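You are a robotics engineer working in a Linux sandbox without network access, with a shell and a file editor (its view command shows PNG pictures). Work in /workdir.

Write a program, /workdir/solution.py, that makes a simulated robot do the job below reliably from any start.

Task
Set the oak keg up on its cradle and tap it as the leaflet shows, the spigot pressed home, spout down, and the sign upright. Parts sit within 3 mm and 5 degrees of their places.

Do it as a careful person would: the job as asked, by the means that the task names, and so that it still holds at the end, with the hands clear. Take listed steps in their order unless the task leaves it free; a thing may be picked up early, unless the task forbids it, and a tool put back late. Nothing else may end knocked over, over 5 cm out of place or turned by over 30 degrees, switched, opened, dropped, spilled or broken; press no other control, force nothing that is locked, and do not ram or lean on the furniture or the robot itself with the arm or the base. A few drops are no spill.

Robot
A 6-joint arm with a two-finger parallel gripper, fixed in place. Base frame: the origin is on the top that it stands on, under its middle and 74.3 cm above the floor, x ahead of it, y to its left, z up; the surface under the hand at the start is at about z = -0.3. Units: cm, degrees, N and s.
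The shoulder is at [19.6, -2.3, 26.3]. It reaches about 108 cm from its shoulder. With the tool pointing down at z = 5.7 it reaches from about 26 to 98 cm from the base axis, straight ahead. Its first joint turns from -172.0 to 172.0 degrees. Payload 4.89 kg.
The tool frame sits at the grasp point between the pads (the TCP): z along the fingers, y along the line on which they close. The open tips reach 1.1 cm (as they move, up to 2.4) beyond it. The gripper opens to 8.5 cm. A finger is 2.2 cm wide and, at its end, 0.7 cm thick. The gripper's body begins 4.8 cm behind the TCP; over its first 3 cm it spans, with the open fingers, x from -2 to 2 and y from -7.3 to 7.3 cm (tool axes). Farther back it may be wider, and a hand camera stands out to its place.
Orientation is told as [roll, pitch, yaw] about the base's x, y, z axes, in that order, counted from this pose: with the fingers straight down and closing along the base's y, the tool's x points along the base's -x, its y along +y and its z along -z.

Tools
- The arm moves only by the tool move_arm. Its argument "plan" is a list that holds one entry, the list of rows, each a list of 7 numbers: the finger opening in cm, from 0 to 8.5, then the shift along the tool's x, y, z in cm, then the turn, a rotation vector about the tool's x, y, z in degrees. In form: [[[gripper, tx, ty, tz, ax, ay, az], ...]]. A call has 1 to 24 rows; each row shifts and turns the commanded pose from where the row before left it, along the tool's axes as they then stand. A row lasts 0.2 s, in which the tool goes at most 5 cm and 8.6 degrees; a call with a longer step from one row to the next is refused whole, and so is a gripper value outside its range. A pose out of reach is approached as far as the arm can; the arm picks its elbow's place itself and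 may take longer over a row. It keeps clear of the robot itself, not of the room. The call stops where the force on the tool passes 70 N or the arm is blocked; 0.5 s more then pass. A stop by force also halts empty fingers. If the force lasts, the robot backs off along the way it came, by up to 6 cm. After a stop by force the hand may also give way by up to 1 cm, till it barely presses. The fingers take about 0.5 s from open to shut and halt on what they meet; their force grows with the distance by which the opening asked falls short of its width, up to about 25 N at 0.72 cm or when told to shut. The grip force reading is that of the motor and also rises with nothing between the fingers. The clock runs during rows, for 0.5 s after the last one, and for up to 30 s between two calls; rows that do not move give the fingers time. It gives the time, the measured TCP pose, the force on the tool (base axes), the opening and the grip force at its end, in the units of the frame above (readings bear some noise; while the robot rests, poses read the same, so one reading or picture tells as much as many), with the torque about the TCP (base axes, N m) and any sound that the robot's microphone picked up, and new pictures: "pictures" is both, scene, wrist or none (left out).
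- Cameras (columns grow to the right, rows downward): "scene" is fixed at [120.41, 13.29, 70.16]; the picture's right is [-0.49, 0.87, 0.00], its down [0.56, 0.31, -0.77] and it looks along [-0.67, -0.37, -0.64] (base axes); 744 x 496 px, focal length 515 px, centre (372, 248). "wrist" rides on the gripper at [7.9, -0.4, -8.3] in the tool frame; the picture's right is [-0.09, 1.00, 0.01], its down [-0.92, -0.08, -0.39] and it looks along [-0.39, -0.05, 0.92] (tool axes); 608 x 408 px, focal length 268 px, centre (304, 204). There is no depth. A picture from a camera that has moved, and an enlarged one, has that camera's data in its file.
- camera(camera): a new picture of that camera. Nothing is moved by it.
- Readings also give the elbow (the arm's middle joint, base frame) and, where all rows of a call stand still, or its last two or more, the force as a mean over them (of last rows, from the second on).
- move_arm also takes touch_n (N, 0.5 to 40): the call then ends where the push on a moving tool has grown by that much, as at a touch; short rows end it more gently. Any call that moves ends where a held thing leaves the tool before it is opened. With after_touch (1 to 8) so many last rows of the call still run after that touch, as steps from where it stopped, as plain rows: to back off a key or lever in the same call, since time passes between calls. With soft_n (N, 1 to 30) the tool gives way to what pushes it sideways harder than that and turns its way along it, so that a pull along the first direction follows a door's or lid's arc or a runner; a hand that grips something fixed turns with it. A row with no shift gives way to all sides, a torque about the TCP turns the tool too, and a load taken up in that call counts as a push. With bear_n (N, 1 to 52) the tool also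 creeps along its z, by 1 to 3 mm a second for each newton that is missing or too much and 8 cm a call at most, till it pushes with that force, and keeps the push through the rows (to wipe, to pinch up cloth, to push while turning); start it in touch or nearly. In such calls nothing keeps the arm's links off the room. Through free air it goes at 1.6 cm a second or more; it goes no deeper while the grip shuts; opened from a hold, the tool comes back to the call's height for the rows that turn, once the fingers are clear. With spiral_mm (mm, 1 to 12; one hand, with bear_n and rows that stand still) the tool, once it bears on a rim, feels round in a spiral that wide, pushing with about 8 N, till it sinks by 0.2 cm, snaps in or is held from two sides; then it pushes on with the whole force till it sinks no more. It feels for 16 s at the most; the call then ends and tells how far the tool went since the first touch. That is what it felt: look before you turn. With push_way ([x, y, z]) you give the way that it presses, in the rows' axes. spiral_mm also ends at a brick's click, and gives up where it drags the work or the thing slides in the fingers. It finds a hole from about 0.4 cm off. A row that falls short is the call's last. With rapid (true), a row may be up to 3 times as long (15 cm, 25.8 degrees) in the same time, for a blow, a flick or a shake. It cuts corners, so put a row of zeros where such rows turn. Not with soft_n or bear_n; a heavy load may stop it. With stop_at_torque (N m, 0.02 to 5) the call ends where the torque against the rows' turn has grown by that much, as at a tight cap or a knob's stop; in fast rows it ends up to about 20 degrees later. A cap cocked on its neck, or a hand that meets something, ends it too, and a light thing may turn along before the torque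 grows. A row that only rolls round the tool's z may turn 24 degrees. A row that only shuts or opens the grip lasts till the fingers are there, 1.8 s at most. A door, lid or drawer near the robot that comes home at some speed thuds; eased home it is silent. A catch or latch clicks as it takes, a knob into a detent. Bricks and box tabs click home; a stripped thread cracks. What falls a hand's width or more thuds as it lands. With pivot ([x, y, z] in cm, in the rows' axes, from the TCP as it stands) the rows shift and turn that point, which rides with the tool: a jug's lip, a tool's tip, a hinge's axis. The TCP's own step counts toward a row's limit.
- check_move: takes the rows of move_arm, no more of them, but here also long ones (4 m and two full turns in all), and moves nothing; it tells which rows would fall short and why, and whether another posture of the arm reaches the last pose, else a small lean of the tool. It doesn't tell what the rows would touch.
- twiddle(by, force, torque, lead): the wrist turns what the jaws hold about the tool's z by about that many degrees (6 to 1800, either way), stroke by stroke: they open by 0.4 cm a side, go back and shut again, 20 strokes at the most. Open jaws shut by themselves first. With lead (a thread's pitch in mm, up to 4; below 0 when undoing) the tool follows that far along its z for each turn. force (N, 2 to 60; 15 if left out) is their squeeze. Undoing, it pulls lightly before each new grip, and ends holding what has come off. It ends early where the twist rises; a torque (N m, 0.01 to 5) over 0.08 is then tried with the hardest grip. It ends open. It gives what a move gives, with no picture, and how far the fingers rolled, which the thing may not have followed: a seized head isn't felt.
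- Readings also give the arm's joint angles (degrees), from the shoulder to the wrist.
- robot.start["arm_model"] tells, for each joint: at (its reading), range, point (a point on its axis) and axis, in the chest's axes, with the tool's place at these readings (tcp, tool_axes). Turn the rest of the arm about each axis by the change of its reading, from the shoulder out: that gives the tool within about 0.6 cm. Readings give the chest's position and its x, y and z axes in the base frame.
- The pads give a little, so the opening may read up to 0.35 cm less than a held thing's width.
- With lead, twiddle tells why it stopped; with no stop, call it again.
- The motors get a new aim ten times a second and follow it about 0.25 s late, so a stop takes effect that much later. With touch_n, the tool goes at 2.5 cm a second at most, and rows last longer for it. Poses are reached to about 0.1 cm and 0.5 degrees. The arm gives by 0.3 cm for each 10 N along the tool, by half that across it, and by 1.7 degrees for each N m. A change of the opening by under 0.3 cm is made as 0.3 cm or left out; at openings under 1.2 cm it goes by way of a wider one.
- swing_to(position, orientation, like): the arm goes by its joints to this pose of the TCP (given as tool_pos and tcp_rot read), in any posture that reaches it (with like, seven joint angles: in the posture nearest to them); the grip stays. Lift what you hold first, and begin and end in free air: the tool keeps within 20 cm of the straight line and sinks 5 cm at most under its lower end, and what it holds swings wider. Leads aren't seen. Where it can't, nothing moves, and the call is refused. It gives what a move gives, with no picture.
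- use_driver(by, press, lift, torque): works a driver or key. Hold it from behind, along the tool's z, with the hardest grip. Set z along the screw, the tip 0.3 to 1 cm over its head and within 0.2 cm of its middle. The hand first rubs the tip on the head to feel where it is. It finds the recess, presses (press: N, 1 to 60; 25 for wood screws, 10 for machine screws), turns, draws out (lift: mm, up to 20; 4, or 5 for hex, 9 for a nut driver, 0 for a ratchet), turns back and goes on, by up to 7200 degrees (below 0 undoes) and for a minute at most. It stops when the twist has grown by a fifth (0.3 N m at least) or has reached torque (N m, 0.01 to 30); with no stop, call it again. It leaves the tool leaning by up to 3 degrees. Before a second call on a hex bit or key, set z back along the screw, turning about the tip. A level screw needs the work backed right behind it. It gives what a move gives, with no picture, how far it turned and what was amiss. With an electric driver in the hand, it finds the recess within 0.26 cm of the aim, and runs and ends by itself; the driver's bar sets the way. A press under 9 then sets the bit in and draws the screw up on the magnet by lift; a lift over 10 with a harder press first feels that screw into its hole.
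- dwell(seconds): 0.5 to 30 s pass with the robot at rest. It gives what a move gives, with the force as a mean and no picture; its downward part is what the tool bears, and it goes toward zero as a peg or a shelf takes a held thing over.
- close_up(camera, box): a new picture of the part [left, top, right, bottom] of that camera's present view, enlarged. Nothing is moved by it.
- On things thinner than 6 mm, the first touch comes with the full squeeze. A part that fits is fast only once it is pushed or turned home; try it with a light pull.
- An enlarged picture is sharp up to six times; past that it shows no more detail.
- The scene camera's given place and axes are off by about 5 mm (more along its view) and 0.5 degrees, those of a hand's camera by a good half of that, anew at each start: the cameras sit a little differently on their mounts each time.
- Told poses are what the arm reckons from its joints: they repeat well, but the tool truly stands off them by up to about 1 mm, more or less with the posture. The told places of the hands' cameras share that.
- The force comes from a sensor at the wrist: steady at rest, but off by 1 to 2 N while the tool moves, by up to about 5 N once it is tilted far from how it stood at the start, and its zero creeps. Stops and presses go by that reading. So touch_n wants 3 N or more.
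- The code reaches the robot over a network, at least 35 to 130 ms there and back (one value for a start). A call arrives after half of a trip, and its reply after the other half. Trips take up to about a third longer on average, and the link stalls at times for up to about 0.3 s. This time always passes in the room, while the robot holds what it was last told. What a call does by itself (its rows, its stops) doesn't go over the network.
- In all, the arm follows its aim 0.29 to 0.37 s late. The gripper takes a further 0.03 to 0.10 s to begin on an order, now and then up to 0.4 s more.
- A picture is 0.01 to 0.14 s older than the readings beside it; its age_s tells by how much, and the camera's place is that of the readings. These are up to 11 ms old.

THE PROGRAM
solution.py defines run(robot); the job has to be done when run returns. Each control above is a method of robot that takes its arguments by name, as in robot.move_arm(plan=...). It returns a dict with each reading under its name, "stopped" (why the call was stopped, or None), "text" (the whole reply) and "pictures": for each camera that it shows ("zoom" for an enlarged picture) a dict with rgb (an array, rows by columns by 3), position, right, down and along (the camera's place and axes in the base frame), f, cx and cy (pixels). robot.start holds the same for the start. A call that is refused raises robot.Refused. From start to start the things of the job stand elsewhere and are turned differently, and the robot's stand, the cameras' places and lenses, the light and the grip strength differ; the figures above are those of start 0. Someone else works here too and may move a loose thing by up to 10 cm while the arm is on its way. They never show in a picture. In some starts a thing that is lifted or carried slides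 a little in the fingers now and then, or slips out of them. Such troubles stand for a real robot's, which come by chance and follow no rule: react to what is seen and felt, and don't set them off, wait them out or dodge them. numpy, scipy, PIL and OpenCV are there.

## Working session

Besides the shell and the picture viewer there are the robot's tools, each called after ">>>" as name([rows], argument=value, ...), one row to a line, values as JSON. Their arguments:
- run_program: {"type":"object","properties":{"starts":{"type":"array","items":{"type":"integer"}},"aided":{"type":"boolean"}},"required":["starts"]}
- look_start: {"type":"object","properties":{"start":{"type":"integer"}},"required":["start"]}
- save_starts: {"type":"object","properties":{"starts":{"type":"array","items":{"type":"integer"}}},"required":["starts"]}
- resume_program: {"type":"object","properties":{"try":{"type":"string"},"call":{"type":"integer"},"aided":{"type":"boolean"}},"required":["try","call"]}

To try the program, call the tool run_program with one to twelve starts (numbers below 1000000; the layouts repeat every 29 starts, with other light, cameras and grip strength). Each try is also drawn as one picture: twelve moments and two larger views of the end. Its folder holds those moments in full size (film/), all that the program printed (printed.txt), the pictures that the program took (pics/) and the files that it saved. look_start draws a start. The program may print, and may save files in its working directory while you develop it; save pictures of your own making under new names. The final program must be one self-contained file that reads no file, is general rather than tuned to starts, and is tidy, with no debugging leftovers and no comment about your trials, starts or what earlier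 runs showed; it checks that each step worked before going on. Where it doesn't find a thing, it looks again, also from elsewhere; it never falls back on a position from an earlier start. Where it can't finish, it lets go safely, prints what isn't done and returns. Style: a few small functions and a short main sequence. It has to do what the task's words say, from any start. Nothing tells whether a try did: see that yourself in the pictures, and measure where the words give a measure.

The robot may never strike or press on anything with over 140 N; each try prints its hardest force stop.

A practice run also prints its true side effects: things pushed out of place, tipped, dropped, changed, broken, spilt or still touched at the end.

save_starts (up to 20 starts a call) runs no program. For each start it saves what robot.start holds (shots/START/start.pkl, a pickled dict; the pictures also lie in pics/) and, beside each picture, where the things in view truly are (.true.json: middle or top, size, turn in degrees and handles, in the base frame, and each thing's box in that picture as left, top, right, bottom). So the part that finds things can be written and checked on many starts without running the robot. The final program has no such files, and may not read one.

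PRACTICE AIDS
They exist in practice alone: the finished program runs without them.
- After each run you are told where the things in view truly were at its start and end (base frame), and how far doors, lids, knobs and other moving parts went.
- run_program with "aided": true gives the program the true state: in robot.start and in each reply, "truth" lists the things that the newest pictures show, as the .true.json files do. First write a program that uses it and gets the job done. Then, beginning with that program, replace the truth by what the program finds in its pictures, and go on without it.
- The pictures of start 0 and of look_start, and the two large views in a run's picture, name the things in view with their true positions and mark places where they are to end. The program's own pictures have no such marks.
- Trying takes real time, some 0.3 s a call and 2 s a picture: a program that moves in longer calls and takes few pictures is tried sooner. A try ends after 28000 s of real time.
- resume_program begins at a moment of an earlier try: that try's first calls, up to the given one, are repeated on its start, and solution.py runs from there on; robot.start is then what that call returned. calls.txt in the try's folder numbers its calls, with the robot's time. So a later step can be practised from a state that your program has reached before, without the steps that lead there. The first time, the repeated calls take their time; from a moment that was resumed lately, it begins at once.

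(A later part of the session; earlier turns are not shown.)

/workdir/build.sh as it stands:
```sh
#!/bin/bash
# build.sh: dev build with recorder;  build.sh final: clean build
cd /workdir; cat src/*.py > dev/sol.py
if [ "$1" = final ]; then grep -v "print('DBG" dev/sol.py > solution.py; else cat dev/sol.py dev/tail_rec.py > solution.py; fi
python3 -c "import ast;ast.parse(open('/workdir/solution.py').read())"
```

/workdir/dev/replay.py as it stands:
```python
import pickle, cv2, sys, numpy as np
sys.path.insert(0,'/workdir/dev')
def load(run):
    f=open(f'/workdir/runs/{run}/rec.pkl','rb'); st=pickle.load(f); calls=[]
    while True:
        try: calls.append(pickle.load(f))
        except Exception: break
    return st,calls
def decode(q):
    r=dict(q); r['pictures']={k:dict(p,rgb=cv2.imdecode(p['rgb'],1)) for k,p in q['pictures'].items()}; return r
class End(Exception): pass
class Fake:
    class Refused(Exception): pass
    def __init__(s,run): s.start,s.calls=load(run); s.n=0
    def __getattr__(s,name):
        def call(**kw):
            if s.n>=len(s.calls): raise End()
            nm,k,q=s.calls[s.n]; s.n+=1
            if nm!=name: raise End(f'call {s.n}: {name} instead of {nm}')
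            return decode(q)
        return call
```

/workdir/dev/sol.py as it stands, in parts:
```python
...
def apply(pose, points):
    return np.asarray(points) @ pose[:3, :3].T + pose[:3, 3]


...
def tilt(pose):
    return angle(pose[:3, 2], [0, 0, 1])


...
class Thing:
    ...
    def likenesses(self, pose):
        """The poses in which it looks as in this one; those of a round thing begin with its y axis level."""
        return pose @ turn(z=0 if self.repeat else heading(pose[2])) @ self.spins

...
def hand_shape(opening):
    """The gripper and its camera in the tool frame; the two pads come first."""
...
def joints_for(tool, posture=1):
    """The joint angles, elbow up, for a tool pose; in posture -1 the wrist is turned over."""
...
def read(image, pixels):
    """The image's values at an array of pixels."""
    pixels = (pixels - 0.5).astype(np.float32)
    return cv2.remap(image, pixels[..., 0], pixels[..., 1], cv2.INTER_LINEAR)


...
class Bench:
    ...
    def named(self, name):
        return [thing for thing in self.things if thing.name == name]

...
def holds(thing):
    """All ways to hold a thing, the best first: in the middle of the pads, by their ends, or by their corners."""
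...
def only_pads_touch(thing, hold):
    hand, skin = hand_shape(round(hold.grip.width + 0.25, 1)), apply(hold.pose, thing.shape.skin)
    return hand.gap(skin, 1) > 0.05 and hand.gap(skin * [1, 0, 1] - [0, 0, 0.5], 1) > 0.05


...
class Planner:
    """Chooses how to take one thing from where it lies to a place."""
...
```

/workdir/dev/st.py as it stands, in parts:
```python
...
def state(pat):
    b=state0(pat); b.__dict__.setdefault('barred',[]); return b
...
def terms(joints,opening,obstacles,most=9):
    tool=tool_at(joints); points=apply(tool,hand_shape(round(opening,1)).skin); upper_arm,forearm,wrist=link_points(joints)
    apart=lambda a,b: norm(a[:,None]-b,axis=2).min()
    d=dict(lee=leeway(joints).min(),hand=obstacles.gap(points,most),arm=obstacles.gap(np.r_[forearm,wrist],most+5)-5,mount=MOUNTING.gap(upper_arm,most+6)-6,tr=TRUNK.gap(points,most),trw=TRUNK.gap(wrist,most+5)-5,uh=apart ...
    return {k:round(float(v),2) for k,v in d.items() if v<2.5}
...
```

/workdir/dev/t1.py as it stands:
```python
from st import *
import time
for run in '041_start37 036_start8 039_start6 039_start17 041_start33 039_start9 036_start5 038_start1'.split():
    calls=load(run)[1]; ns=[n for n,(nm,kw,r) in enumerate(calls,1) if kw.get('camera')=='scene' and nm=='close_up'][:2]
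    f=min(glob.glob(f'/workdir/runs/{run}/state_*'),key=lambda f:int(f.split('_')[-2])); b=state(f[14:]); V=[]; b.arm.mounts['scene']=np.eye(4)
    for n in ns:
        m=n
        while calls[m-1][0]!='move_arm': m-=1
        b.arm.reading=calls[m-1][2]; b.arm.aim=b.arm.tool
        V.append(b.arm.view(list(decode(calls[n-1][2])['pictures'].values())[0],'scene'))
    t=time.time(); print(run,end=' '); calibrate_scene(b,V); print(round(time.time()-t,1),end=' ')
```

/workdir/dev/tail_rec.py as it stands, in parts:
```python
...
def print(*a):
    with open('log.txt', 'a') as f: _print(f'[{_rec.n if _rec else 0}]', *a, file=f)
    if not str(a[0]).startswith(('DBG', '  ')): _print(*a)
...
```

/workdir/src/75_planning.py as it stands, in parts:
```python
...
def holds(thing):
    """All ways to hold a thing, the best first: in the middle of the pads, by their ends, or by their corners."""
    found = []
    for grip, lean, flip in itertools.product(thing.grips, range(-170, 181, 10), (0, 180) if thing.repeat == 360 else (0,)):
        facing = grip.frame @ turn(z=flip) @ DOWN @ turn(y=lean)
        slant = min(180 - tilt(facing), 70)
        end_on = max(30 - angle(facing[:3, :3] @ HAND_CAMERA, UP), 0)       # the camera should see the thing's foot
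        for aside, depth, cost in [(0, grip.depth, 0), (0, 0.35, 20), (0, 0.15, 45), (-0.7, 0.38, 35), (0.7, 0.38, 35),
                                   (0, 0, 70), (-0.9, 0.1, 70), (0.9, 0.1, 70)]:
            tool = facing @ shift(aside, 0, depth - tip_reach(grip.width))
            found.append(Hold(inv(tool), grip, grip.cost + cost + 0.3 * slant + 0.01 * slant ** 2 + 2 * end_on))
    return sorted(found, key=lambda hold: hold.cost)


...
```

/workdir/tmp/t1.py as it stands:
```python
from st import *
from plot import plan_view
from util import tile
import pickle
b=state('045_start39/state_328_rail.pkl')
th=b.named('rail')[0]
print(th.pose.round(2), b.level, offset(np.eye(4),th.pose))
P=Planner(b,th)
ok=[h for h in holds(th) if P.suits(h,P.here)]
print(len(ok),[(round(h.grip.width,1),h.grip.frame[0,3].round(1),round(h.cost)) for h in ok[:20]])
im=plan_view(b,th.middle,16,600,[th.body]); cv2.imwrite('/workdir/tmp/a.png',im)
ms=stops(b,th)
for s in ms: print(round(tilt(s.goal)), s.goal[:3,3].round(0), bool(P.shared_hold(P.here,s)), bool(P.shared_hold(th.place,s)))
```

```bash
cd /workdir && cat > tmp/t2.py <<'E'
from st import *
b=state('045_start39/state_328_rail.pkl')
th=b.named('rail')[0]
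P=Planner(b,th)
n=0
for h in holds(th):
    if h.grip.width<3 or not only_pads_touch(th,h): continue
    tools=th.likenesses(th.pose)@inv(h.pose)
    for tool in tools:
        if tool[2,2]<-0.9:
            j=joints_for(tool,1)
            low=apply(tool,hand_shape(round(h.grip.width,1)).corners)[:,2].min()-b.level
            if n<40: print(h.grip.frame[0,3].round(1),round(h.cost),round(180-tilt(tool)),tool[:3,3].round(1),round(low,2),terms(j,h.grip.width,P.obstacles),terms(j,h.grip.width+.7,P.obstacles))
            n+=1
E
./P tmp/t2.py
```

```text
0.0 110 10 [ 94.2 -12.7   2.2] 0.06 {'lee': -7.83, 'hand': 0.06} {'lee': -7.83, 'hand': 0.16}
0.0 110 20 [ 93.9 -12.6   2.2] -0.1 {'lee': -7.85, 'hand': -0.1} {'lee': -7.85, 'hand': -0.01}
0.0 110 20 [ 95.1 -12.9   2.2] -0.1 {'lee': -7.99, 'hand': -0.24} {'lee': -7.99, 'hand': -0.15}
0.0 110 10 [ 94.8 -12.8   2.2] 0.07 {'lee': -7.91, 'hand': 0.04} {'lee': -7.91, 'hand': 0.13}
0.0 110 0 [ 94.5 -12.8   2.3] 0.25 {'lee': -7.86, 'hand': 0.25} {'lee': -7.86, 'hand': 0.34}
0.0 110 10 [ 94.2 -12.7   2.2] 0.06 {'lee': -7.83, 'hand': 0.06} {'lee': -7.83, 'hand': 0.16}
0.0 110 20 [ 93.9 -12.6   2.2] -0.1 {'lee': -7.85, 'hand': -0.1} {'lee': -7.85, 'hand': -0.01}
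0.0 110 20 [ 95.1 -12.9   2.2] -0.1 {'lee': -7.99, 'hand': -0.24} {'lee': -7.99, 'hand': -0.15}
0.0 110 10 [ 94.8 -12.8   2.2] 0.07 {'lee': -7.91, 'hand': 0.04} {'lee': -7.91, 'hand': 0.13}
0.0 110 0 [ 94.5 -12.8   2.3] 0.25 {'lee': -7.86, 'hand': 0.25} {'lee': -7.86, 'hand': 0.34}
-6.6 117 10 [ 87.9 -10.9   2.2] 0.06 {'lee': -7.73, 'hand': -0.01} {'lee': -7.73, 'hand': -0.31}
-6.6 117 20 [ 87.6 -10.8   2.2] -0.11 {'lee': -7.74, 'hand': -0.17} {'lee': -7.74, 'hand': -0.42}
-6.6 117 20 [101.5 -14.7   2.2] -0.1 {'lee': -8.05, 'hand': -0.37} {'lee': -8.05, 'hand': -0.28}
-6.6 117 10 [101.2 -14.6   2.3] 0.07 {'lee': -7.98, 'hand': -0.06} {'lee': -7.98, 'hand': 0.03}
-6.6 117 0 [100.8 -14.5   2.3] 0.25 {'lee': -7.93, 'hand': 0.25} {'lee': -7.93, 'hand': 0.34}
-6.6 117 10 [100.5 -14.4   2.3] 0.07 {'lee': -7.92, 'hand': 0.07} {'lee': -7.92, 'hand': 0.16}
-6.6 117 20 [100.2 -14.4   2.2] -0.1 {'lee': -7.94, 'hand': -0.1} {'lee': -7.94, 'hand': -0.01}
-6.6 117 20 [ 88.8 -11.2   2.2] -0.11 {'lee': -7.91, 'hand': -0.11} {'lee': -7.91, 'hand': -0.21}
-6.6 117 10 [ 88.5 -11.1   2.2] 0.06 {'lee': -7.83, 'hand': 0.06} {'lee': -7.83, 'hand': -0.24}
-6.6 117 0 [ 88.2 -11.    2.3] 0.24 {'lee': -7.76, 'hand': 0.06} {'lee': -7.76, 'hand': -0.26}
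6.6 117 10 [100.5 -14.4   2.3] 0.07 {'lee': -7.92, 'hand': 0.07} {'lee': -7.92, 'hand': 0.16}
6.6 117 20 [100.2 -14.4   2.2] -0.1 {'lee': -7.94, 'hand': -0.1} {'lee': -7.94, 'hand': -0.01}
6.6 117 20 [ 88.8 -11.2   2.2] -0.11 {'lee': -7.91, 'hand': -0.11} {'lee': -7.91, 'hand': -0.21}
6.6 117 10 [ 88.5 -11.1   2.2] 0.06 {'lee': -7.83, 'hand': 0.06} {'lee': -7.83, 'hand': -0.24}
6.6 117 0 [ 88.2 -11.    2.3] 0.24 {'lee': -7.76, 'hand': 0.06} {'lee': -7.76, 'hand': -0.26}
6.6 117 10 [ 87.9 -10.9   2.2] 0.06 {'lee': -7.73, 'hand': -0.01} {'lee': -7.73, 'hand': -0.31}
6.6 117 20 [ 87.6 -10.8   2.2] -0.11 {'lee': -7.74, 'hand': -0.17} {'lee': -7.74, 'hand': -0.42}
6.6 117 20 [101.5 -14.7   2.2] -0.1 {'lee': -8.05, 'hand': -0.37} {'lee': -8.05, 'hand': -0.28}
6.6 117 10 [101.2 -14.6   2.3] 0.07 {'lee': -7.98, 'hand': -0.06} {'lee': -7.98, 'hand': 0.03}
6.6 117 0 [100.8 -14.5   2.3] 0.25 {'lee': -7.93, 'hand': 0.25} {'lee': -7.93, 'hand': 0.34}
0.0 130 10 [ 94.2 -12.7   2.3] 0.14 {'lee': -7.83, 'hand': 0.14} {'lee': -7.83, 'hand': 0.23}
0.0 130 20 [ 93.9 -12.6   2.2] -0.03 {'lee': -7.85, 'hand': -0.03} {'lee': -7.85, 'hand': 0.05}
0.0 130 20 [ 95.2 -12.9   2.2] -0.03 {'lee': -7.99, 'hand': -0.18} {'lee': -7.99, 'hand': -0.09}
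0.0 130 10 [ 94.8 -12.8   2.3] 0.14 {'lee': -7.91, 'hand': 0.11} {'lee': -7.91, 'hand': 0.2}
0.0 130 0 [ 94.5 -12.8   2.3] 0.32 {'lee': -7.86, 'hand': 0.32} {'lee': -7.86, 'hand': 0.42}
0.0 130 10 [ 94.2 -12.7   2.3] 0.14 {'lee': -7.83, 'hand': 0.14} {'lee': -7.83, 'hand': 0.23}
0.0 130 20 [ 93.9 -12.6   2.2] -0.03 {'lee': -7.85, 'hand': -0.03} {'lee': -7.85, 'hand': 0.05}
0.0 130 20 [ 95.2 -12.9   2.2] -0.03 {'lee': -7.99, 'hand': -0.18} {'lee': -7.99, 'hand': -0.09}
0.0 130 10 [ 94.8 -12.8   2.3] 0.14 {'lee': -7.91, 'hand': 0.11} {'lee': -7.91, 'hand': 0.2}
0.0 130 0 [ 94.5 -12.8   2.3] 0.32 {'lee': -7.86, 'hand': 0.32} {'lee': -7.86, 'hand': 0.42}
```

View /workdir/tmp/a.png

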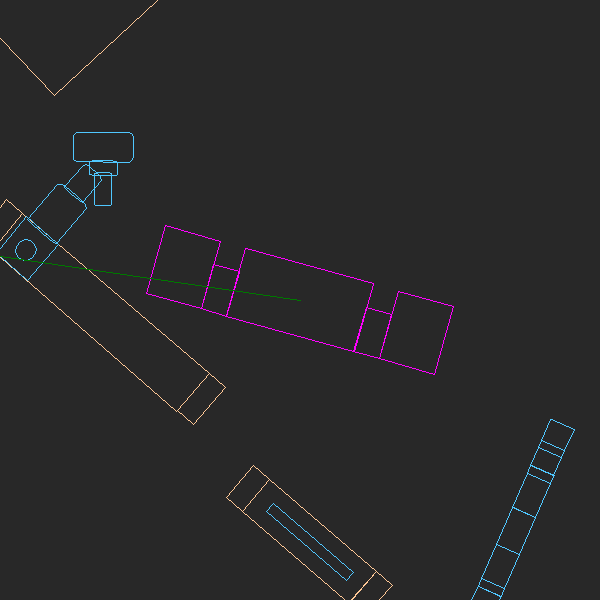

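```bash
cd /workdir && cat src/30_arm_model.py src/50_arm.py
```

```text
# ---------------------------------------------------------------- the robot's build

DOWN = turn(y=180)                                  # the tool at roll, pitch and yaw 0
SHOULDER = np.array([6.0, 0.0, 26.3])               # where the first two axes cross
UPPER_ARM, FOREARM, WRIST_SIDE, WRIST_LENGTH, HAND_LENGTH = 42.5, 39.2, 13.4, 10.0, 24.18
HAND_CAMERA = (7.9, 0, -8.3)
JOINT_LIMITS = np.array([[-165, 165], [-90, 108], [7, 158.8], [-44, 268], [15, 155], [-171, 171]])
EXITS = [(0, 0, 0), (0, 0, 5), (0, 0, 10), (0, 0, 17), (0, 0, 26), (8, 0, 8), (-8, 0, 8), (14, 0, 20), (-14, 0, 20),
         (12, 0, 2), (0, -10, 0), (0, 10, 0)]       # straight moves with which a swing may begin: outward, aside, up


def tip_reach(opening):
    """How far the finger tips stand out beyond the TCP."""
    return np.sqrt(5.75 ** 2 - (opening / 2 - 0.57) ** 2) - 3.3


@lru_cache(maxsize=None)
def hand_shape(opening):
    """The gripper and its camera in the tool frame; the two pads come first."""
    half, tip = opening / 2, tip_reach(opening)

    def link(width, *corners):
        return Shape([np.array([(x, y, z) for y, z in corners for x in (-width, width)])])

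    pad = block((-1.1, 1.1), (half, half + 0.75), (tip - 3.75, tip))
    finger = (block((-0.75, 0.75), (half + 0.7, half + 1.4), (tip - 3.8, tip - 0.5))
              + block((-1.4, 1.4), (half + 0.1, half + 1.5), (tip - 5.2, tip - 3.75))
              + link(1.9, (half + 0.15, tip - 4.4), (half + 1.4, tip - 4.9), (2.0, -8.2), (0.7, -7.6))
              + link(0.8, (half + 1.4, tip - 3.8), (half + 3.2, tip - 4.4), (5.9 + 0.35 * half, tip - 8.8),
                     (5.6 + 0.25 * half, tip - 10.2), (3.0, -9.0)))
    body = (link(1.8, (-1.8, -4.8), (1.8, -4.8), (4.2, -8), (-4.2, -8), (4, -10), (-4, -10))
            + Shape(lathe((3.9, -20), (3.9, -10)).solids)
            + block((-5.5, -3), (-1.8, 1.8), (-12.1, -8.2))
            + block((3.5, 10.3), (-2.3, 2.3), (-12.4, -7.9)))
    return pad + pad.moved(turn(z=180)) + finger + finger.moved(turn(z=180)) + body


MOUNTING = (block((-13.2, 15.3), (-21.8, 13.2), (6.5, 10.3)) + Shape(lathe((10, -1.5), (10, 7)).solids)
            + block((-11.5, -5.5), (-20, -14), (10, 120)))          # the robot's plate, its foot and its pole
TRUNK = Shape(lathe((7.5, 10), (7.5, 33)).solids).moved(shift(*SHOULDER[:2]))


def tool_at(joints):
    swing, upper, elbow, bend, side, roll = joints
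    wrist = turn(z=swing) @ turn(y=upper) @ shift(z=UPPER_ARM) @ turn(y=elbow) @ shift(0, WRIST_SIDE, FOREARM)
    return (shift(*SHOULDER) @ wrist @ turn(y=-bend) @ shift(WRIST_LENGTH) @ turn(x=90 - side) @ DOWN
            @ turn(z=roll) @ shift(z=HAND_LENGTH))


def joints_for(tool, posture=1):
    """The joint angles, elbow up, for a tool pose; in posture -1 the wrist is turned over."""
    wrist = tool[:3, 3] - HAND_LENGTH * tool[:3, 2] - SHOULDER
    out = np.hypot(*wrist[:2])
    if out < WRIST_SIDE + 1:
        return np.zeros(6)
    swing = heading(wrist) - np.degrees(np.arcsin(WRIST_SIDE / out))
    axes = turn(z=-swing) @ tool @ DOWN
    pitch = np.arctan2(axes[0, 2], axes[2, 2]) + np.pi * (posture < 0)
    side, roll = posture * np.arccos(np.clip(-axes[1, 2], -1, 1)), np.arctan2(-posture * axes[1, 0], posture * axes[1, 1])
    x, z = np.sqrt(out ** 2 - WRIST_SIDE ** 2) - WRIST_LENGTH * np.cos(pitch), wrist[2] + WRIST_LENGTH * np.sin(pitch)
    elbow = np.arccos(np.clip((x * x + z * z - UPPER_ARM ** 2 - FOREARM ** 2) / (2 * UPPER_ARM * FOREARM), -1, 1))
    upper = np.arctan2(x, z) - np.arctan2(FOREARM * np.sin(elbow), UPPER_ARM + FOREARM * np.cos(elbow))
    return np.array([swing, *np.degrees([upper, elbow, upper + elbow - pitch, side, roll])])


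def leeway(joints):
    """How far each joint keeps from its limits; below 0 for a pose out of reach."""
    joints = np.r_[joints[:4], abs(joints[4]), joints[5]]
    return np.minimum(joints - JOINT_LIMITS[:, 0], JOINT_LIMITS[:, 1] - joints)


def link_points(joints):
    """Points along the middle of the upper arm, of the forearm and of the wrist."""
    shoulder = shift(*SHOULDER) @ turn(z=joints[0]) @ turn(y=joints[1])
    elbow = shoulder @ shift(z=UPPER_ARM) @ turn(y=joints[2])
    wrist = elbow @ shift(z=FOREARM) @ turn(y=-joints[3])
    bends = [(0, y, 0) for y in (-3, 0, 4, 8)] + [(x, WRIST_SIDE, 0) for x in (-3, 0, 3, 6)]
    return (apply(shoulder, np.linspace([0, 13.8, 0], [0, 13.8, UPPER_ARM], 12)),
            apply(elbow, np.linspace([0, 0.7, 0], [0, 0.7, FOREARM], 12)),
            np.r_[apply(wrist, bends), apply(tool_at(joints), [(0, 0, z) for z in (-27, -24.5, -22)])])


def arm_shape(joints):
    """The arm's links, roughly."""
    cube = grid(*[(-4.5, 4.5)] * 3).reshape(-1, 1, 3)
    return sum((Shape([(points + cube).reshape(-1, 3)]) for points in link_points(joints)), TRUNK)


def clearance(joints, opening, obstacles, load=None, most=3.0):
    """How far the robot, and the points of a load in its tool frame, keep from the obstacles; below 0 out of reach."""
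    tool = tool_at(joints)
    hand = apply(tool, hand_shape(round(opening, 1)).skin)
    points = hand if load is None else np.r_[hand, apply(tool, load)]
    upper_arm, forearm, wrist = link_points(joints)

    def apart(a, b):
        return norm(a[:, None] - b, axis=2).min()

    return min(obstacles.gap(points, most), obstacles.gap(np.r_[forearm, wrist], most + 5) - 5,
               MOUNTING.gap(upper_arm, most + 6) - 6, TRUNK.gap(points, most), TRUNK.gap(wrist, most + 5) - 5,
               apart(upper_arm, points[::20]) - 8, apart(upper_arm, wrist) - 10,
               2.5 * (apart(forearm, points[::20]) - 4.5), 2 + 0.6 * np.delete(leeway(joints), 4).min())


def straight(a, b, step=3.0, turn_step=6.0):
    """Poses along the straight way from a to b, without a."""
    way = offset(a, b)
    count = int(max(norm(way[:3]) / step, norm(way[3:]) / turn_step)) + 1
    return [a @ nudge(way * i / count) for i in range(1, count + 1)]


def swung(first, last):
    """Joint angles that turn evenly from the first to the last, starting and ending gently."""
    coarse = [tool_at(joints) for joints in np.linspace(first, last, 9)]
    steps = np.array([offset(p, q) for p, q in zip(coarse, coarse[1:])])
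    count = int(8 * max(norm(steps[:, :3], axis=1).max() / 4.2, norm(steps[:, 3:], axis=1).max() / 7.5)) + 1
    shares = np.cumsum([0.33, 0.67] + [1] * max(count - 2, 0) + [0.67, 0.33])
    return [first + (last - first) * share / shares[-1] for share in shares]


def routes(first, last, room):
    """Ways from the first joint angles to the last, first those on which room(joints) stays most ample."""
    ends = [(tool_at(joints)[:3, 3], max(room(joints), least) - 0.1) for joints, least in ((first, -1), (last, -0.1))]

    def clear(way):
        return all(room(joints) >= min(ample, *(need + 0.15 * norm(tool_at(joints)[:3, 3] - end) for end, need in ends))
                   for joints in way)

    def exits(joints):
        pose = tool_at(joints)
        outward = turn(z=heading(pose[:3, 3] - SHOULDER))
        ways = [(up + 1.5 * np.hypot(out, aside), straight(pose, shift(*apply(outward, [out, aside, up])) @ pose))
                for out, aside, up in EXITS]
        ways = [(cost, [joints_for(one, np.sign(joints[4])) for one in poses]) for cost, poses in ways]
        return [(cost, way) for cost, way in ways if clear(way)]

    for ample in 2.5, 1.2, 0.5:
        pairs = sorted(itertools.product(exits(first), exits(last)), key=lambda pair: pair[0][0] + pair[1][0])
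        for detour in [None] + list(itertools.product((15, -10), (100, 70), (0, -90, 90))):
            for (_, out), (_, back) in pairs[::len(pairs) // 5 + 1 if detour else 1]:
                middle = (out[-1] + back[-1]) / 2
                by = [np.r_[middle[0], detour[:2], middle[3:5], detour[2]]] if detour else []
                swing = [joints for a, b in itertools.pairwise([out[-1], *by, back[-1]]) for joints in swung(a, b)]
                if clear(swing[::5]) and clear(swing):
                    yield out + out[-1:] + swing + back[-1:] + back[::-1] + [last]


# ---------------------------------------------------------------- the robot

class Arm:
    """The robot's controls, in poses of the base frame."""

    def __init__(self, robot):
        self.robot, self.reading = robot, robot.start
        self.aim, self.opening, self.heard = self.tool, 8.5, ''
        self.first = {name: View(picture, np.eye(4), Shape()) for name, picture in robot.start['pictures'].items()}
        self.mounts = {name: np.eye(4) for name in self.first}          # how the cameras sit off their told poses
        self.lens = inv(self.tool) @ self.first['wrist'].told

    @property
    def tool(self):
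        roll, pitch, yaw = self.reading['tcp_rot']
        return shift(*self.reading['tool_pos']) @ turn(z=yaw) @ turn(y=pitch) @ turn(x=roll) @ DOWN

    @property
    def joints(self):
        return joints_for(self.aim, 1 if self.reading['joint angles'][5] > 0 else -1)

    @property
    def width(self):
        return float(np.clip(self.reading['width'], 0, 8.5))

    @property
    def force(self):
        return np.array(self.reading.get('mean force', self.reading['wrist_force']))

    def follow(self, poses, **options):
        """Go through the poses; tell why the robot stopped, if it did."""
        for first in range(0, len(poses), 24):
            way = [self.aim] + poses[first:first + 24]
            self.reading = self.robot.move_arm(plan=self.plan(way), **options)
            self.heard += str(self.reading.get('heard', ''))
            self.aim = way[-1]
            if self.reading['stopped']:
                passed = [pose for a, b in zip(way, way[1:]) for pose in [a] + straight(a, b, 0.04, 0.3)]
                self.aim = min(passed, key=lambda pose: norm((pose - self.tool) * [5, 5, 5, 1]))
            miss = offset(self.aim, self.tool)
            if 'bear_n' in options or norm(self.force) < 7 and (norm(miss[:3]) > 0.35 or norm(miss[3:]) > 1.5):
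                self.aim = self.tool
            elif norm(self.force) < 7 and norm((way[0] - way[-1])[:3, 3]) > 3:
                self.aim = self.aim @ nudge(0.3 * miss)
            if self.reading['stopped']:
                break
        return self.reading['stopped']

    def plan(self, way):
        return [[[float(self.opening), *offset(a, b).tolist()] for a, b in zip(way, way[1:])]]

    def slide_to(self, pose, step=3.0, **options):
        return self.follow(straight(self.aim, pose, step), **options)

    def settle_at(self, pose):
        """Come as near to a pose close by as the arm's smallest steps allow."""
        for _ in range(3):
            miss = (offset(self.tool, pose).reshape(2, 3) @ self.tool[:3, :3].T)
            miss *= np.abs(miss) > [[0.065], [0.3]]
            if miss.any():
                self.follow([self.aim @ nudge(0.7 * (miss @ self.tool[:3, :3]).ravel())])

    def feel(self, *steps):
        """Make small steps, rest, and tell the force."""
        poses = [shift(*way) @ self.aim for way in np.cumsum([np.zeros(3), *steps], axis=0)]
        self.follow(poses[1:] + poses[-1:] * 6)
        return self.force

    def set_opening(self, opening):
        self.opening = float(np.clip(opening, 0, 8.5))
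        self.follow([self.aim])

    def allows(self, poses):
        """Whether the robot would go through the poses without meeting itself."""
        way = [self.aim] + poses[::-1][::len(poses) // 24 + 1][::-1]
        return 'would fall short' not in self.robot.check_move(plan=self.plan(way))

    def view(self, picture, camera='wrist'):
        hand = hand_shape(round(self.width, 1)).moved(self.tool)
        return View(picture, self.mounts[camera], hand if camera == 'wrist' else hand + arm_shape(self.joints))

    def look(self, points=None, camera='wrist'):
        """A view, enlarged round the points where there are any."""
        if points is not None:
            whole = self.first[camera]
            pose = (self.tool @ self.lens if camera == 'wrist' else whole.told) @ self.mounts[camera]
            pixels = np.clip(whole.project(apply(whole.told @ inv(pose), points)), 0, whole.size)
            half = whole.size * np.clip(0.6 * ((np.ptp(pixels, axis=0) + 10) / whole.size).max(), 1 / 12, 1 / 2)
            middle = np.clip((pixels.min(0) + pixels.max(0)) / 2, half, whole.size - half)
            if half[0] < 0.45 * whole.size[0]:
                box = np.r_[middle - half, middle + half].round().astype(int).tolist()
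                return self.view(self.robot.close_up(camera=camera, box=box)['pictures']['zoom'], camera)
        return self.view(self.robot.camera(camera=camera)['pictures'][camera], camera)
```

```bash
cd /workdir && cat dev/ed.py | head -20; cat dev/plan_falls.py; (T=560 ./P dev/nogrip.py rail,saddle,sign,handle,peg,bung,dish "[0,3,7,10,12]" 8 b > tmp/before.txt 2>&1 &) ; sleep 5; python3 - <<'E'
import re
p='/workdir/src/75_planning.py'; s=open(p).read()
s=s.replace("""    for grip, lean, flip in itertools.product(thing.grips, range(-170, 181, 10), (0, 180) if thing.repeat == 360 else (0,)):
        facing""","""    for grip, lean, flip in itertools.product(thing.grips, range(-170, 181, 10), (0, 180)):
        if flip and thing.repeat < 360 and abs(grip.frame[2, 1]) < 0.5:     # the same as on a likeness of the thing
            continue
        facing""")
open(p,'w').write(s)
E
./build.sh; ./P tmp/t1.py; T=500 ./P dev/nogrip.py rail,saddle,sign,handle,peg,bung,dish "[0,3,7,10,12]" 8 a; cat tmp/before.txt
```

```text
def sub(f,a,b,n=1):
    f='/workdir/src/'+f if not f.startswith(('/','dev')) else f
    s=open(f).read(); assert a in s,(f,a); open(f,'w').write(s.replace(a,b) if n==0 else s.replace(a,b,n))
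def between(f,a,b,new):
    f='/workdir/src/'+f; s=open(f).read(); i=s.index(a); j=s.index(b,i+1) if b else len(s); open(f,'w').write(s[:i]+new+s[j:])
# plan_falls.py name starts... : can a fallen part be brought to its place?
from plan_all import *
import plan_all
def setup(s,name):
    b=from_truth(s)
    for nm,base,seat,entry,*how in STEPS:
        place=Place(b.named(base)[0],scaled(seat,b.scale),entry*b.scale,*how)
        L=[o for o in b.named(nm) if not o.fitted]
        if not L: b.things.append(Thing(nm,b.scale,place.goal)); L=b.things[-1:]
        th=L[0]; th.place=place; th.home=th.pose if KINDS[nm].holder else None; th.was=th.pose
        if nm==name and len(L)==1: return b,th
        th.pose=place.goal; th.fitted=True
def rest_no(th,pose): return int(np.argmin([norm(r[2,:3]-pose[2,:3]) if th.repeat else abs(r[2,2]-pose[2,2]) for r in th.rests]))
if __name__=='__main__':
  for name in sys.argv[1].split(','):
    for k in range(len(Thing(name,1).rests)):
        out=[]; t=time.time()
        if k==0 and not KINDS[name].stands: continue
        for s in map(int,sys.argv[2:]):
            b,th=setup(s,name); rng=np.random.default_rng(s+100*k)
            while True:
                p=th.was[:3,3]+rng.random()*(th.place.goal[:3,3]-th.was[:3,3])+rng.normal(size=3)*5
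                th.pose=shift(*p[:2],b.top[2,3])@turn(z=rng.random()*360)@th.rests[k]
                if b.bodies(th).gap(apply(th.pose,th.shape.skin),2)>0.5 and abs((inv(b.top)@th.pose)[1,3])<25: break
            path=''
            for i in range(6):
                plan=Planner(b,th).next_move([th.place])
                if not plan: path+='NONE'; break
                hold,take,place=plan
                if place is th.place: path+=f'G({hold.cost:.0f})'; break
                th.pose=place.goal; path+=f'{rest_no(th,th.pose)}({hold.cost:.0f})'
            out.append(path); holds.cache_clear(); only_pads_touch.cache_clear()
        print(name,k,' '.join(out),f'{time.time()-t:.0f}s',flush=True)
[[ -0.96  -0.     0.27  94.02]
 [  0.27  -0.     0.96 -14.56]
 [ -0.     1.     0.     0.39]
 [  0.     0.     0.     1.  ]] -0.2746863072293546 [ 94.018 -14.557   0.393  16.323 118.738 118.962]
72 [(np.float64(3.8), np.float64(0.0), 110), (np.float64(3.8), np.float64(0.0), 110), (np.float64(3.8), np.float64(0.0), 130), (np.float64(3.8), np.float64(0.0), 130), (np.float64(3.8), np.float64(0.0), 130), (np.float64(3.8), np.float64(0.0), 130), (np.float64(3.8), np.float64(-6.6), 137), (np.float64(3.8), np.float64(6.6), 137), (np.float64(3.8), np.float64(0.0), 145), (np.float64(3.8), np.float64(0.0), 145), (np.float64(3.8), np.float64(0.0), 145), (np.float64(3.8), np.float64(0.0), 145), (np.float64(3.8), np.float64(0.0), 145), (np.float64(3.8), np.float64(0.0), 145), (np.float64(3.8), np.float64(0.0), 145), (np.float64(3.8), np.float64(0.0), 145), (np.float64(3.8), np.float64(-6.6), 152), (np.float64(3.8), np.float64(-6.6), 152), (np.float64(3.8), np.float64(-6.6), 152), (np.float64(3.8), np.float64(-6.6), 152)]
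0 [37. 35. -0.] False True
0 [37. 35. -0.] False True
90 [39. 37.  0.] True False
90 [36. 37.  0.] True False
90 [36. 34.  0.] True False
90 [39. 34.  0.] True False
90 [36. 37.  8.] False True
90 [36. 34.  8.] True True
90 [39. 34.  8.] False True
90 [39. 37.  8.] True True
180 [37. 35.  3.] False False
180 [37. 35.  3.] False False
rail 0 of 40 5s
saddle 0 of 40 5s
sign 0 of 40 7s
handle 3 of 40 0.0r4 0.3r3 7.3r1 14s
peg 5 of 40 0.1r2 3.2r1 3.5r1 10.1r1 10.6r1 113s
bung 0 of 40 21s
dish 0 of 40 9s
rail 0 of 40 5s
saddle 0 of 40 5s
sign 0 of 40 6s
handle 3 of 40 0.0r4 0.3r3 7.3r1 13s
peg 6 of 40 0.1r2 3.2r1 3.5r1 3.7r1 10.1r1 10.6r1 82s
bung 0 of 40 23s
dish 0 of 40 9s
```

>>> resume_program(try="041_start39", call=262, aided=true)

```text
start 39: the program ran to its end; ended at 966 s after 287 calls; force stops 0; side effects: none; picture: runs/046_start39/film.png
truly, at the start (base frame, cm): cradle rail middle [98.5, -7.7, 1.6], turned 5.0 degrees; cradle saddle middle [61.8, -39.4, 2.3], turned 91.0 degrees; cradle rail middle [78.0, -35.7, 1.6], turned -34.0 degrees; cradle saddle middle [106.0, -25.1, 2.3], turned 66.0 degrees; small oak keg middle [40.2, 7.9, 7.3], turned -41.0 degrees; spigot handle middle [87.1, -10.2, 1.6], turned 39.0 degrees; wooden bung middle [30.0, 17.9, 0.9], turned -124.0 degrees; vent peg middle [68.4, 2.3, 1.3], turned -78.0 degrees; copper drip dish middle [38.0, -13.0, 0.8], turned -98.0 degrees; chalk sign middle [95.0, -25.7, 2.7], turned -41.0 degrees; wooden spigot middle [81.2, -8.4, 2.7], turned -41.0 degrees; keg leaflet middle [74.1, 19.2, 12.5], turned -46.0 degrees
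truly, at the end (base frame, cm): cradle rail middle [56.6, -4.8, 2.3], turned 49.0 degrees; cradle saddle middle [57.1, -10.7, 4.1], turned -40.0 degrees; cradle rail middle [63.0, -10.3, 2.3], turned 49.0 degrees; cradle saddle middle [62.6, -4.4, 4.1], turned 140.0 degrees; small oak keg middle [59.9, -7.5, 11.0], turned -41.0 degrees; spigot handle middle [84.0, -5.8, 0.5], turned 0.0 degrees; wooden bung middle [30.0, 17.9, 0.9], turned -124.0 degrees; vent peg middle [68.4, 2.3, 1.3], turned -78.0 degrees; copper drip dish middle [53.0, -15.5, 1.6], turned 179.0 degrees; chalk sign middle [95.0, -25.7, 2.7], turned -41.0 degrees; wooden spigot middle [81.2, -8.4, 2.7], turned -41.0 degrees; keg leaflet middle [74.1, 19.2, 12.5], turned -46.0 degrees
the handle is not where it was
there is no way to the rail
real 448 s, robot 325 s, cpu 123
```

```bash
cd /workdir && echo '{"most":1700}' > dev/cfg.json && ./build.sh && ls runs/046_start39 | head -20; cat S; cat dev/track.py
```

```text
calls.txt
film
film.png
log.txt
pics
printed.txt
rec.pkl
solution.py
state_262_rail.pkl
state_327_rail.pkl
state_358_rail.pkl
state_391_rail.pkl
state_423_saddle.pkl
state_455_saddle.pkl
state_488_dish.pkl
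state_518_keg.pkl
state_549_spigot.pkl
#!/bin/bash
# S runprefix: short summary of each log
for d in $(ls -d /workdir/runs/${1}*); do echo "## $(basename $d)"; python3 - $d <<'P'
import sys,re
out=[]; fs=[]; hs=[]
for l in open(sys.argv[1]+'/log.txt'):
    l=re.sub(r'  +',' ',l.rstrip()).replace('[ ','[').replace(' ]',']'); m=re.match(r'\[(\d+)\] (.*)',l)
    if not m: out.append(l[:150]); continue
    n,t=m.groups()
    if t.startswith('DBG found'): w=re.match(r'DBG found (\w+) \[(\S+).*?\] (\S+)',t); fs.append(w[1][:3]+t.split()[4][1:])
    elif t.startswith('DBG tumbled'): fs.append('t'+t.split()[3][1:])
    elif t.startswith('DBG opening'): fs.append('o'+t.split()[2][1:4])
    elif t.startswith('DBG hold'): hs.append(float(t.split()[-2]))
    elif t.startswith('DBG ===='): w=t.split(); out.append(f'{n}:{w[2]}' + (t[t.index('['):] if '[' in t and float(w[4])<2 else ''))
    elif t.startswith('DBG final'):
        v=list(map(float,t[t.index('[')+1:t.index(']')].split()))
        if v[1]>0.2 or v[2]>2.5 or 'False' in t: out.append(t[4:])
    elif 'JAM' in t: out.append('J')
    elif t.startswith('DBG spiral'): out.append('spiral')
    elif t.startswith('DBG pull'): out.append('pull'+t[8:14])
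    elif 'SOUND' in t: out.append('<'+t.split(': ')[1]+'>')
    elif 'STOP' in t:
        if 'sank' not in t: out.append(f'\n  {n} '+t[:70])
    elif not t.startswith('DBG'): out.append(f'\n  {n} '+t[:150])
print(' '.join(fs),'| hold min',min(hs,default=0)); print(' '.join(out))
P
done
# track.py run name n0 n1: true positions over time
import sys; from replay import *
st,calls=load(sys.argv[1]); last=None; ln=0
for n,(nm,kw,r) in enumerate(calls,1):
    if int(sys.argv[3])<=n<=int(sys.argv[4]):
        for t in r.get('truth') or []:
            if sys.argv[2] in t['name']:
                v=np.r_[t['centre'],t['yaw']/10]
                if last is None or np.abs(v-last).max()>0.025: print(f'{ln}->{n}',t['centre'],t['yaw']); last=v
                ln=n; break
```

>>> run_program(starts=[34,40,45,62,66,71], aided=true)

```text
start 34: the program ran to its end; ended at 1128 s after 649 calls; force stops 0; side effects: none; picture: runs/047_start34/film.png
truly, at the start (base frame, cm): cradle rail middle [63.0, -9.6, 1.1], turned -125.0 degrees; cradle saddle middle [54.9, -58.7, 1.9], turned 86.0 degrees; cradle rail middle [52.8, -27.7, 1.1], turned 134.0 degrees; cradle saddle middle [30.0, -26.8, 1.9], turned -4.0 degrees; small oak keg middle [105.2, -25.5, 7.0], turned -178.0 degrees; spigot handle middle [44.8, -41.6, 1.2], turned 90.0 degrees; wooden bung middle [88.1, -4.3, 0.5], turned -31.0 degrees; vent peg middle [67.7, -36.9, 0.9], turned 44.0 degrees; copper drip dish middle [100.1, -37.7, 0.4], turned 26.0 degrees; chalk sign middle [42.1, -37.9, 2.3], turned -178.0 degrees; wooden spigot middle [64.0, -41.3, 2.2], turned -178.0 degrees
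truly, at the end (base frame, cm): cradle rail middle [63.0, -9.6, 1.1], turned -125.0 degrees; cradle saddle middle [54.9, -58.7, 1.9], turned 86.0 degrees; cradle rail middle [52.8, -27.7, 1.1], turned 134.0 degrees; cradle saddle middle [30.0, -26.8, 1.9], turned -4.0 degrees; small oak keg middle [105.2, -25.5, 7.0], turned -178.0 degrees; spigot handle middle [44.8, -41.6, 1.2], turned 90.0 degrees; wooden bung middle [88.1, -4.3, 0.5], turned -31.0 degrees; vent peg middle [67.7, -36.9, 0.9], turned 44.0 degrees; copper drip dish middle [100.1, -37.7, 0.4], turned 26.0 degrees; chalk sign middle [42.1, -37.9, 2.3], turned -178.0 degrees; wooden spigot middle [64.0, -41.3, 2.2], turned -178.0 degrees; keg leaflet middle [85.1, -62.0, 11.8], turned -167.0 degrees
Traceback (most recent call last):
  File "solution.py", line 1937, in sits
    return part.known and np.less(part.place.miss(part), limits).all()
                                  ~~~~~~~~~~~~~~~^^^^^^
  File "solution.py", line 397, in miss
    goal = thing.likeness(self.goal, thing.pose)
                          ^^^^^^^^^
  File "solution.py", line 389, in goal
    return self.base.pose @ self.seat
           ~~~~~~~~~~~~~~~^~~~~~~~~~~
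ValueError: matmul: Input operand 0 does not have enough dimensions (has 0, gufunc core with signature (n?,k),(k,m?)->(n?,m?) requires 1)

real 855 s, robot 554 s, cpu 266

start 40: the program ran to its end; ended at 885 s after 611 calls; force stops 0; side effects: none; picture: runs/047_start40/film.png
truly, at the start (base frame, cm): cradle rail middle [11.0, -68.2, 2.0], turned -73.0 degrees; cradle saddle middle [14.6, -88.8, 2.7], turned -67.0 degrees; cradle rail middle [23.2, -79.1, 2.0], turned -80.0 degrees; cradle saddle middle [35.8, -83.1, 2.7], turned 171.0 degrees; small oak keg middle [30.0, -25.1, 7.9], turned -94.0 degrees; spigot handle middle [46.6, -79.0, 2.0], turned 176.0 degrees; wooden bung middle [43.6, -14.8, 1.3], turned -43.0 degrees; vent peg middle [31.0, -93.3, 1.7], turned 26.0 degrees; copper drip dish middle [52.8, -15.3, 1.2], turned -139.0 degrees; chalk sign middle [35.8, -89.1, 3.1], turned -94.0 degrees; wooden spigot middle [41.5, -67.6, 3.1], turned -94.0 degrees; keg leaflet middle [54.5, -42.7, 12.4], turned -99.0 degrees
truly, at the end (base frame, cm): cradle rail middle [29.8, -45.7, 2.7], turned -4.0 degrees; cradle saddle middle [25.0, -49.8, 4.6], turned -94.0 degrees; cradle rail middle [29.1, -54.5, 2.7], turned -4.0 degrees; cradle saddle middle [33.9, -50.5, 4.6], turned -94.0 degrees; small oak keg middle [29.5, -50.2, 11.8], turned -94.0 degrees; spigot handle middle [18.5, -49.3, 9.6], turned -94.0 degrees; wooden bung middle [29.4, -50.2, 19.2], turned 170.0 degrees; vent peg middle [29.4, -50.2, 20.6], turned -10.0 degrees; copper drip dish middle [18.5, -49.2, 2.0], turned 5.0 degrees; chalk sign middle [16.5, -55.9, 3.5], turned 86.0 degrees; wooden spigot middle [20.7, -49.5, 7.3], turned -94.0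 degrees; keg leaflet middle [54.5, -42.7, 12.4], turned -99.0 degrees
The keg is set up and tapped.
real 835 s, robot 689 s, cpu 112

start 45: the program ran to its end; ended at 912 s after 615 calls; force stops 0; side effects: none; picture: runs/047_start45/film.png
truly, at the start (base frame, cm): cradle rail middle [35.7, 12.4, 1.0], turned 63.0 degrees; cradle saddle middle [46.3, 0.1, 1.7], turned -176.0 degrees; cradle rail middle [24.3, -23.1, 1.0], turned 51.0 degrees; cradle saddle middle [46.3, -34.2, 1.7], turned 155.0 degrees; small oak keg middle [75.0, 32.5, 6.7], turned -134.0 degrees; spigot handle middle [42.4, -21.5, 1.1], turned 103.0 degrees; wooden bung middle [99.9, 45.2, 0.3], turned -115.0 degrees; vent peg middle [61.7, 1.0, 0.7], turned 86.0 degrees; copper drip dish middle [85.5, 44.0, 0.2], turned 126.0 degrees; chalk sign middle [37.8, -19.9, 2.1], turned -134.0 degrees; wooden spigot middle [56.0, -7.3, 2.1], turned -134.0 degrees
truly, at the end (base frame, cm): cradle rail middle [55.3, 10.9, 1.8], turned -44.0 degrees; cradle saddle middle [55.3, 17.0, 3.6], turned 46.0 degrees; cradle rail middle [61.3, 17.0, 1.8], turned -44.0 degrees; cradle saddle middle [61.4, 11.0, 3.6], turned 46.0 degrees; small oak keg middle [58.4, 14.0, 10.5], turned -134.0 degrees; spigot handle middle [50.7, 21.4, 8.4], turned 46.0 degrees; wooden bung middle [58.3, 14.0, 17.6], turned -129.0 degrees; vent peg middle [58.3, 14.0, 19.0], turned -7.0 degrees; copper drip dish middle [50.6, 21.4, 1.0], turned 54.0 degrees; chalk sign middle [45.2, 17.9, 2.5], turned -134.0 degrees; wooden spigot middle [52.3, 19.9, 6.2], turned -134.0 degrees
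The keg is set up and tapped.
real 869 s, robot 741 s, cpu 93

start 62: the program ran to its end; ended at 1028 s after 698 calls; force stops 0; side effects: none; picture: runs/047_start62/film.png
truly, at the start (base frame, cm): cradle rail middle [40.2, 2.6, 1.3], turned 84.0 degrees; cradle saddle middle [27.4, -29.1, 2.0], turned -179.0 degrees; cradle rail middle [32.7, -45.9, 1.3], turned -3.0 degrees; cradle saddle middle [31.6, -13.5, 2.0], turned -175.0 degrees; small oak keg middle [78.0, -16.6, 7.0], turned -173.0 degrees; spigot handle middle [48.5, -17.0, 2.1], turned 70.0 degrees; wooden bung middle [103.6, -20.1, 0.7], turned 76.0 degrees; vent peg middle [39.8, -21.7, 1.0], turned -76.0 degrees; copper drip dish middle [90.7, -27.7, 0.6], turned -51.0 degrees; chalk sign middle [16.2, -34.5, 2.4], turned -173.0 degrees; wooden spigot middle [38.2, -35.9, 2.4], turned -173.0 degrees; keg leaflet middle [65.2, -47.2, 11.7], turned -169.0 degrees
truly, at the end (base frame, cm): cradle rail middle [57.5, -20.1, 2.1], turned 97.0 degrees; cradle saddle middle [52.8, -16.4, 3.9], turned 7.0 degrees; cradle rail middle [49.1, -21.2, 2.1], turned -83.0 degrees; cradle saddle middle [53.8, -24.9, 3.9], turned -173.0 degrees; small oak keg middle [53.3, -20.7, 10.8], turned -173.0 degrees; spigot handle middle [52.1, -10.1, 8.7], turned 7.0 degrees; wooden bung middle [53.4, -20.7, 17.9], turned 167.0 degrees; vent peg middle [53.4, -20.7, 19.2], turned -139.0 degrees; copper drip dish middle [51.9, -10.1, 1.3], turned -112.0 degrees; chalk sign middle [45.5, -9.5, 2.8], turned 7.0 degrees; wooden spigot middle [52.3, -12.3, 6.5], turned -173.0 degrees
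the dish is not where it was
The keg is set up and tapped.
real 940 s, robot 805 s, cpu 104

start 66: the program ran to its end; ended at 1027 s after 664 calls; force stops 0; side effects: none; picture: runs/047_start66/film.png
truly, at the start (base frame, cm): cradle rail middle [65.5, -40.8, 1.8], turned -115.0 degrees; cradle saddle middle [39.8, -29.4, 2.5], turned -71.0 degrees; cradle rail middle [19.5, -32.5, 1.8], turned 18.0 degrees; cradle saddle middle [29.4, -48.5, 2.5], turned 135.0 degrees; small oak keg middle [31.4, 16.8, 7.7], turned -84.0 degrees; spigot handle middle [53.9, -33.2, 1.8], turned -35.0 degrees; wooden bung middle [9.9, 38.2, 1.1], turned 177.0 degrees; vent peg middle [46.8, -51.8, 1.5], turned -96.0 degrees; copper drip dish middle [45.1, 7.0, 1.0], turned 93.0 degrees; chalk sign middle [48.1, -45.3, 2.9], turned -84.0 degrees; wooden spigot middle [50.1, -23.1, 2.9], turned -84.0 degrees; keg leaflet middle [63.3, -4.5, 12.7], turned -78.0 degrees
truly, at the end (base frame, cm): cradle rail middle [34.7, -3.5, 2.6], turned -174.0 degrees; cradle saddle middle [39.7, -7.5, 4.5], turned 96.0 degrees; cradle rail middle [35.7, -12.3, 2.6], turned 6.0 degrees; cradle saddle middle [30.8, -8.4, 4.5], turned 96.0 degrees; small oak keg middle [35.2, -8.0, 11.7], turned -84.0 degrees; spigot handle middle [24.2, -9.1, 9.5], turned -84.0 degrees; wooden bung middle [35.2, -8.0, 19.1], turned -102.0 degrees; vent peg middle [35.3, -8.0, 20.5], turned 15.0 degrees; copper drip dish middle [24.0, -9.1, 1.8], turned 99.0 degrees; chalk sign middle [23.3, -16.0, 3.3], turned -84.0 degrees; wooden spigot middle [26.3, -8.9, 7.2], turned -84.0 degrees; keg leaflet middle [63.3, -4.5, 12.7], turned -78.0 degrees
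the fingers did not get the dish
The keg is set up and tapped.
real 918 s, robot 767 s, cpu 120

start 71: the program ran to its end; ended at 279 s after 235 calls; force stops 0; side effects: none; picture: runs/047_start71/film.png
truly, at the start (base frame, cm): cradle rail middle [33.8, -39.5, 1.1], turned -135.0 degrees; cradle saddle middle [23.9, -21.5, 1.8], turned -155.0 degrees; cradle rail middle [59.9, -6.2, 1.1], turned -130.0 degrees; cradle saddle middle [31.7, -8.3, 1.8], turned -12.0 degrees; small oak keg middle [68.0, 18.2, 6.8], turned -141.0 degrees; spigot handle middle [20.9, -3.3, 1.2], turned 30.0 degrees; wooden bung middle [81.2, 13.6, 0.5], turned -160.0 degrees; vent peg middle [12.8, -24.4, 0.9], turned -76.0 degrees; copper drip dish middle [80.4, 32.1, 0.4], turned 94.0 degrees; chalk sign middle [25.2, -29.8, 2.2], turned -141.0 degrees; wooden spigot middle [44.6, -19.4, 2.2], turned -141.0 degrees
truly, at the end (base frame, cm): cradle rail middle [33.8, -39.5, 1.1], turned -135.0 degrees; cradle saddle middle [23.9, -21.5, 1.8], turned -155.0 degrees; cradle rail middle [59.9, -6.2, 1.1], turned -130.0 degrees; cradle saddle middle [31.7, -8.3, 1.8], turned -12.0 degrees; small oak keg middle [68.0, 18.2, 6.8], turned -141.0 degrees; spigot handle middle [20.9, -3.3, 1.2], turned 30.0 degrees; wooden bung middle [81.2, 13.6, 0.5], turned -160.0 degrees; vent peg middle [12.8, -24.4, 0.9], turned -76.0 degrees; copper drip dish middle [80.4, 32.1, 0.4], turned 94.0 degrees; chalk sign middle [25.2, -29.8, 2.2], turned -141.0 degrees; wooden spigot middle [44.6, -19.4, 2.2], turned -141.0 degrees
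the keg was not found
Not fitted: rail, rail, saddle, saddle, dish, keg, spigot, handle, bung, peg, sign
real 235 s, robot 168 s, cpu 43
```

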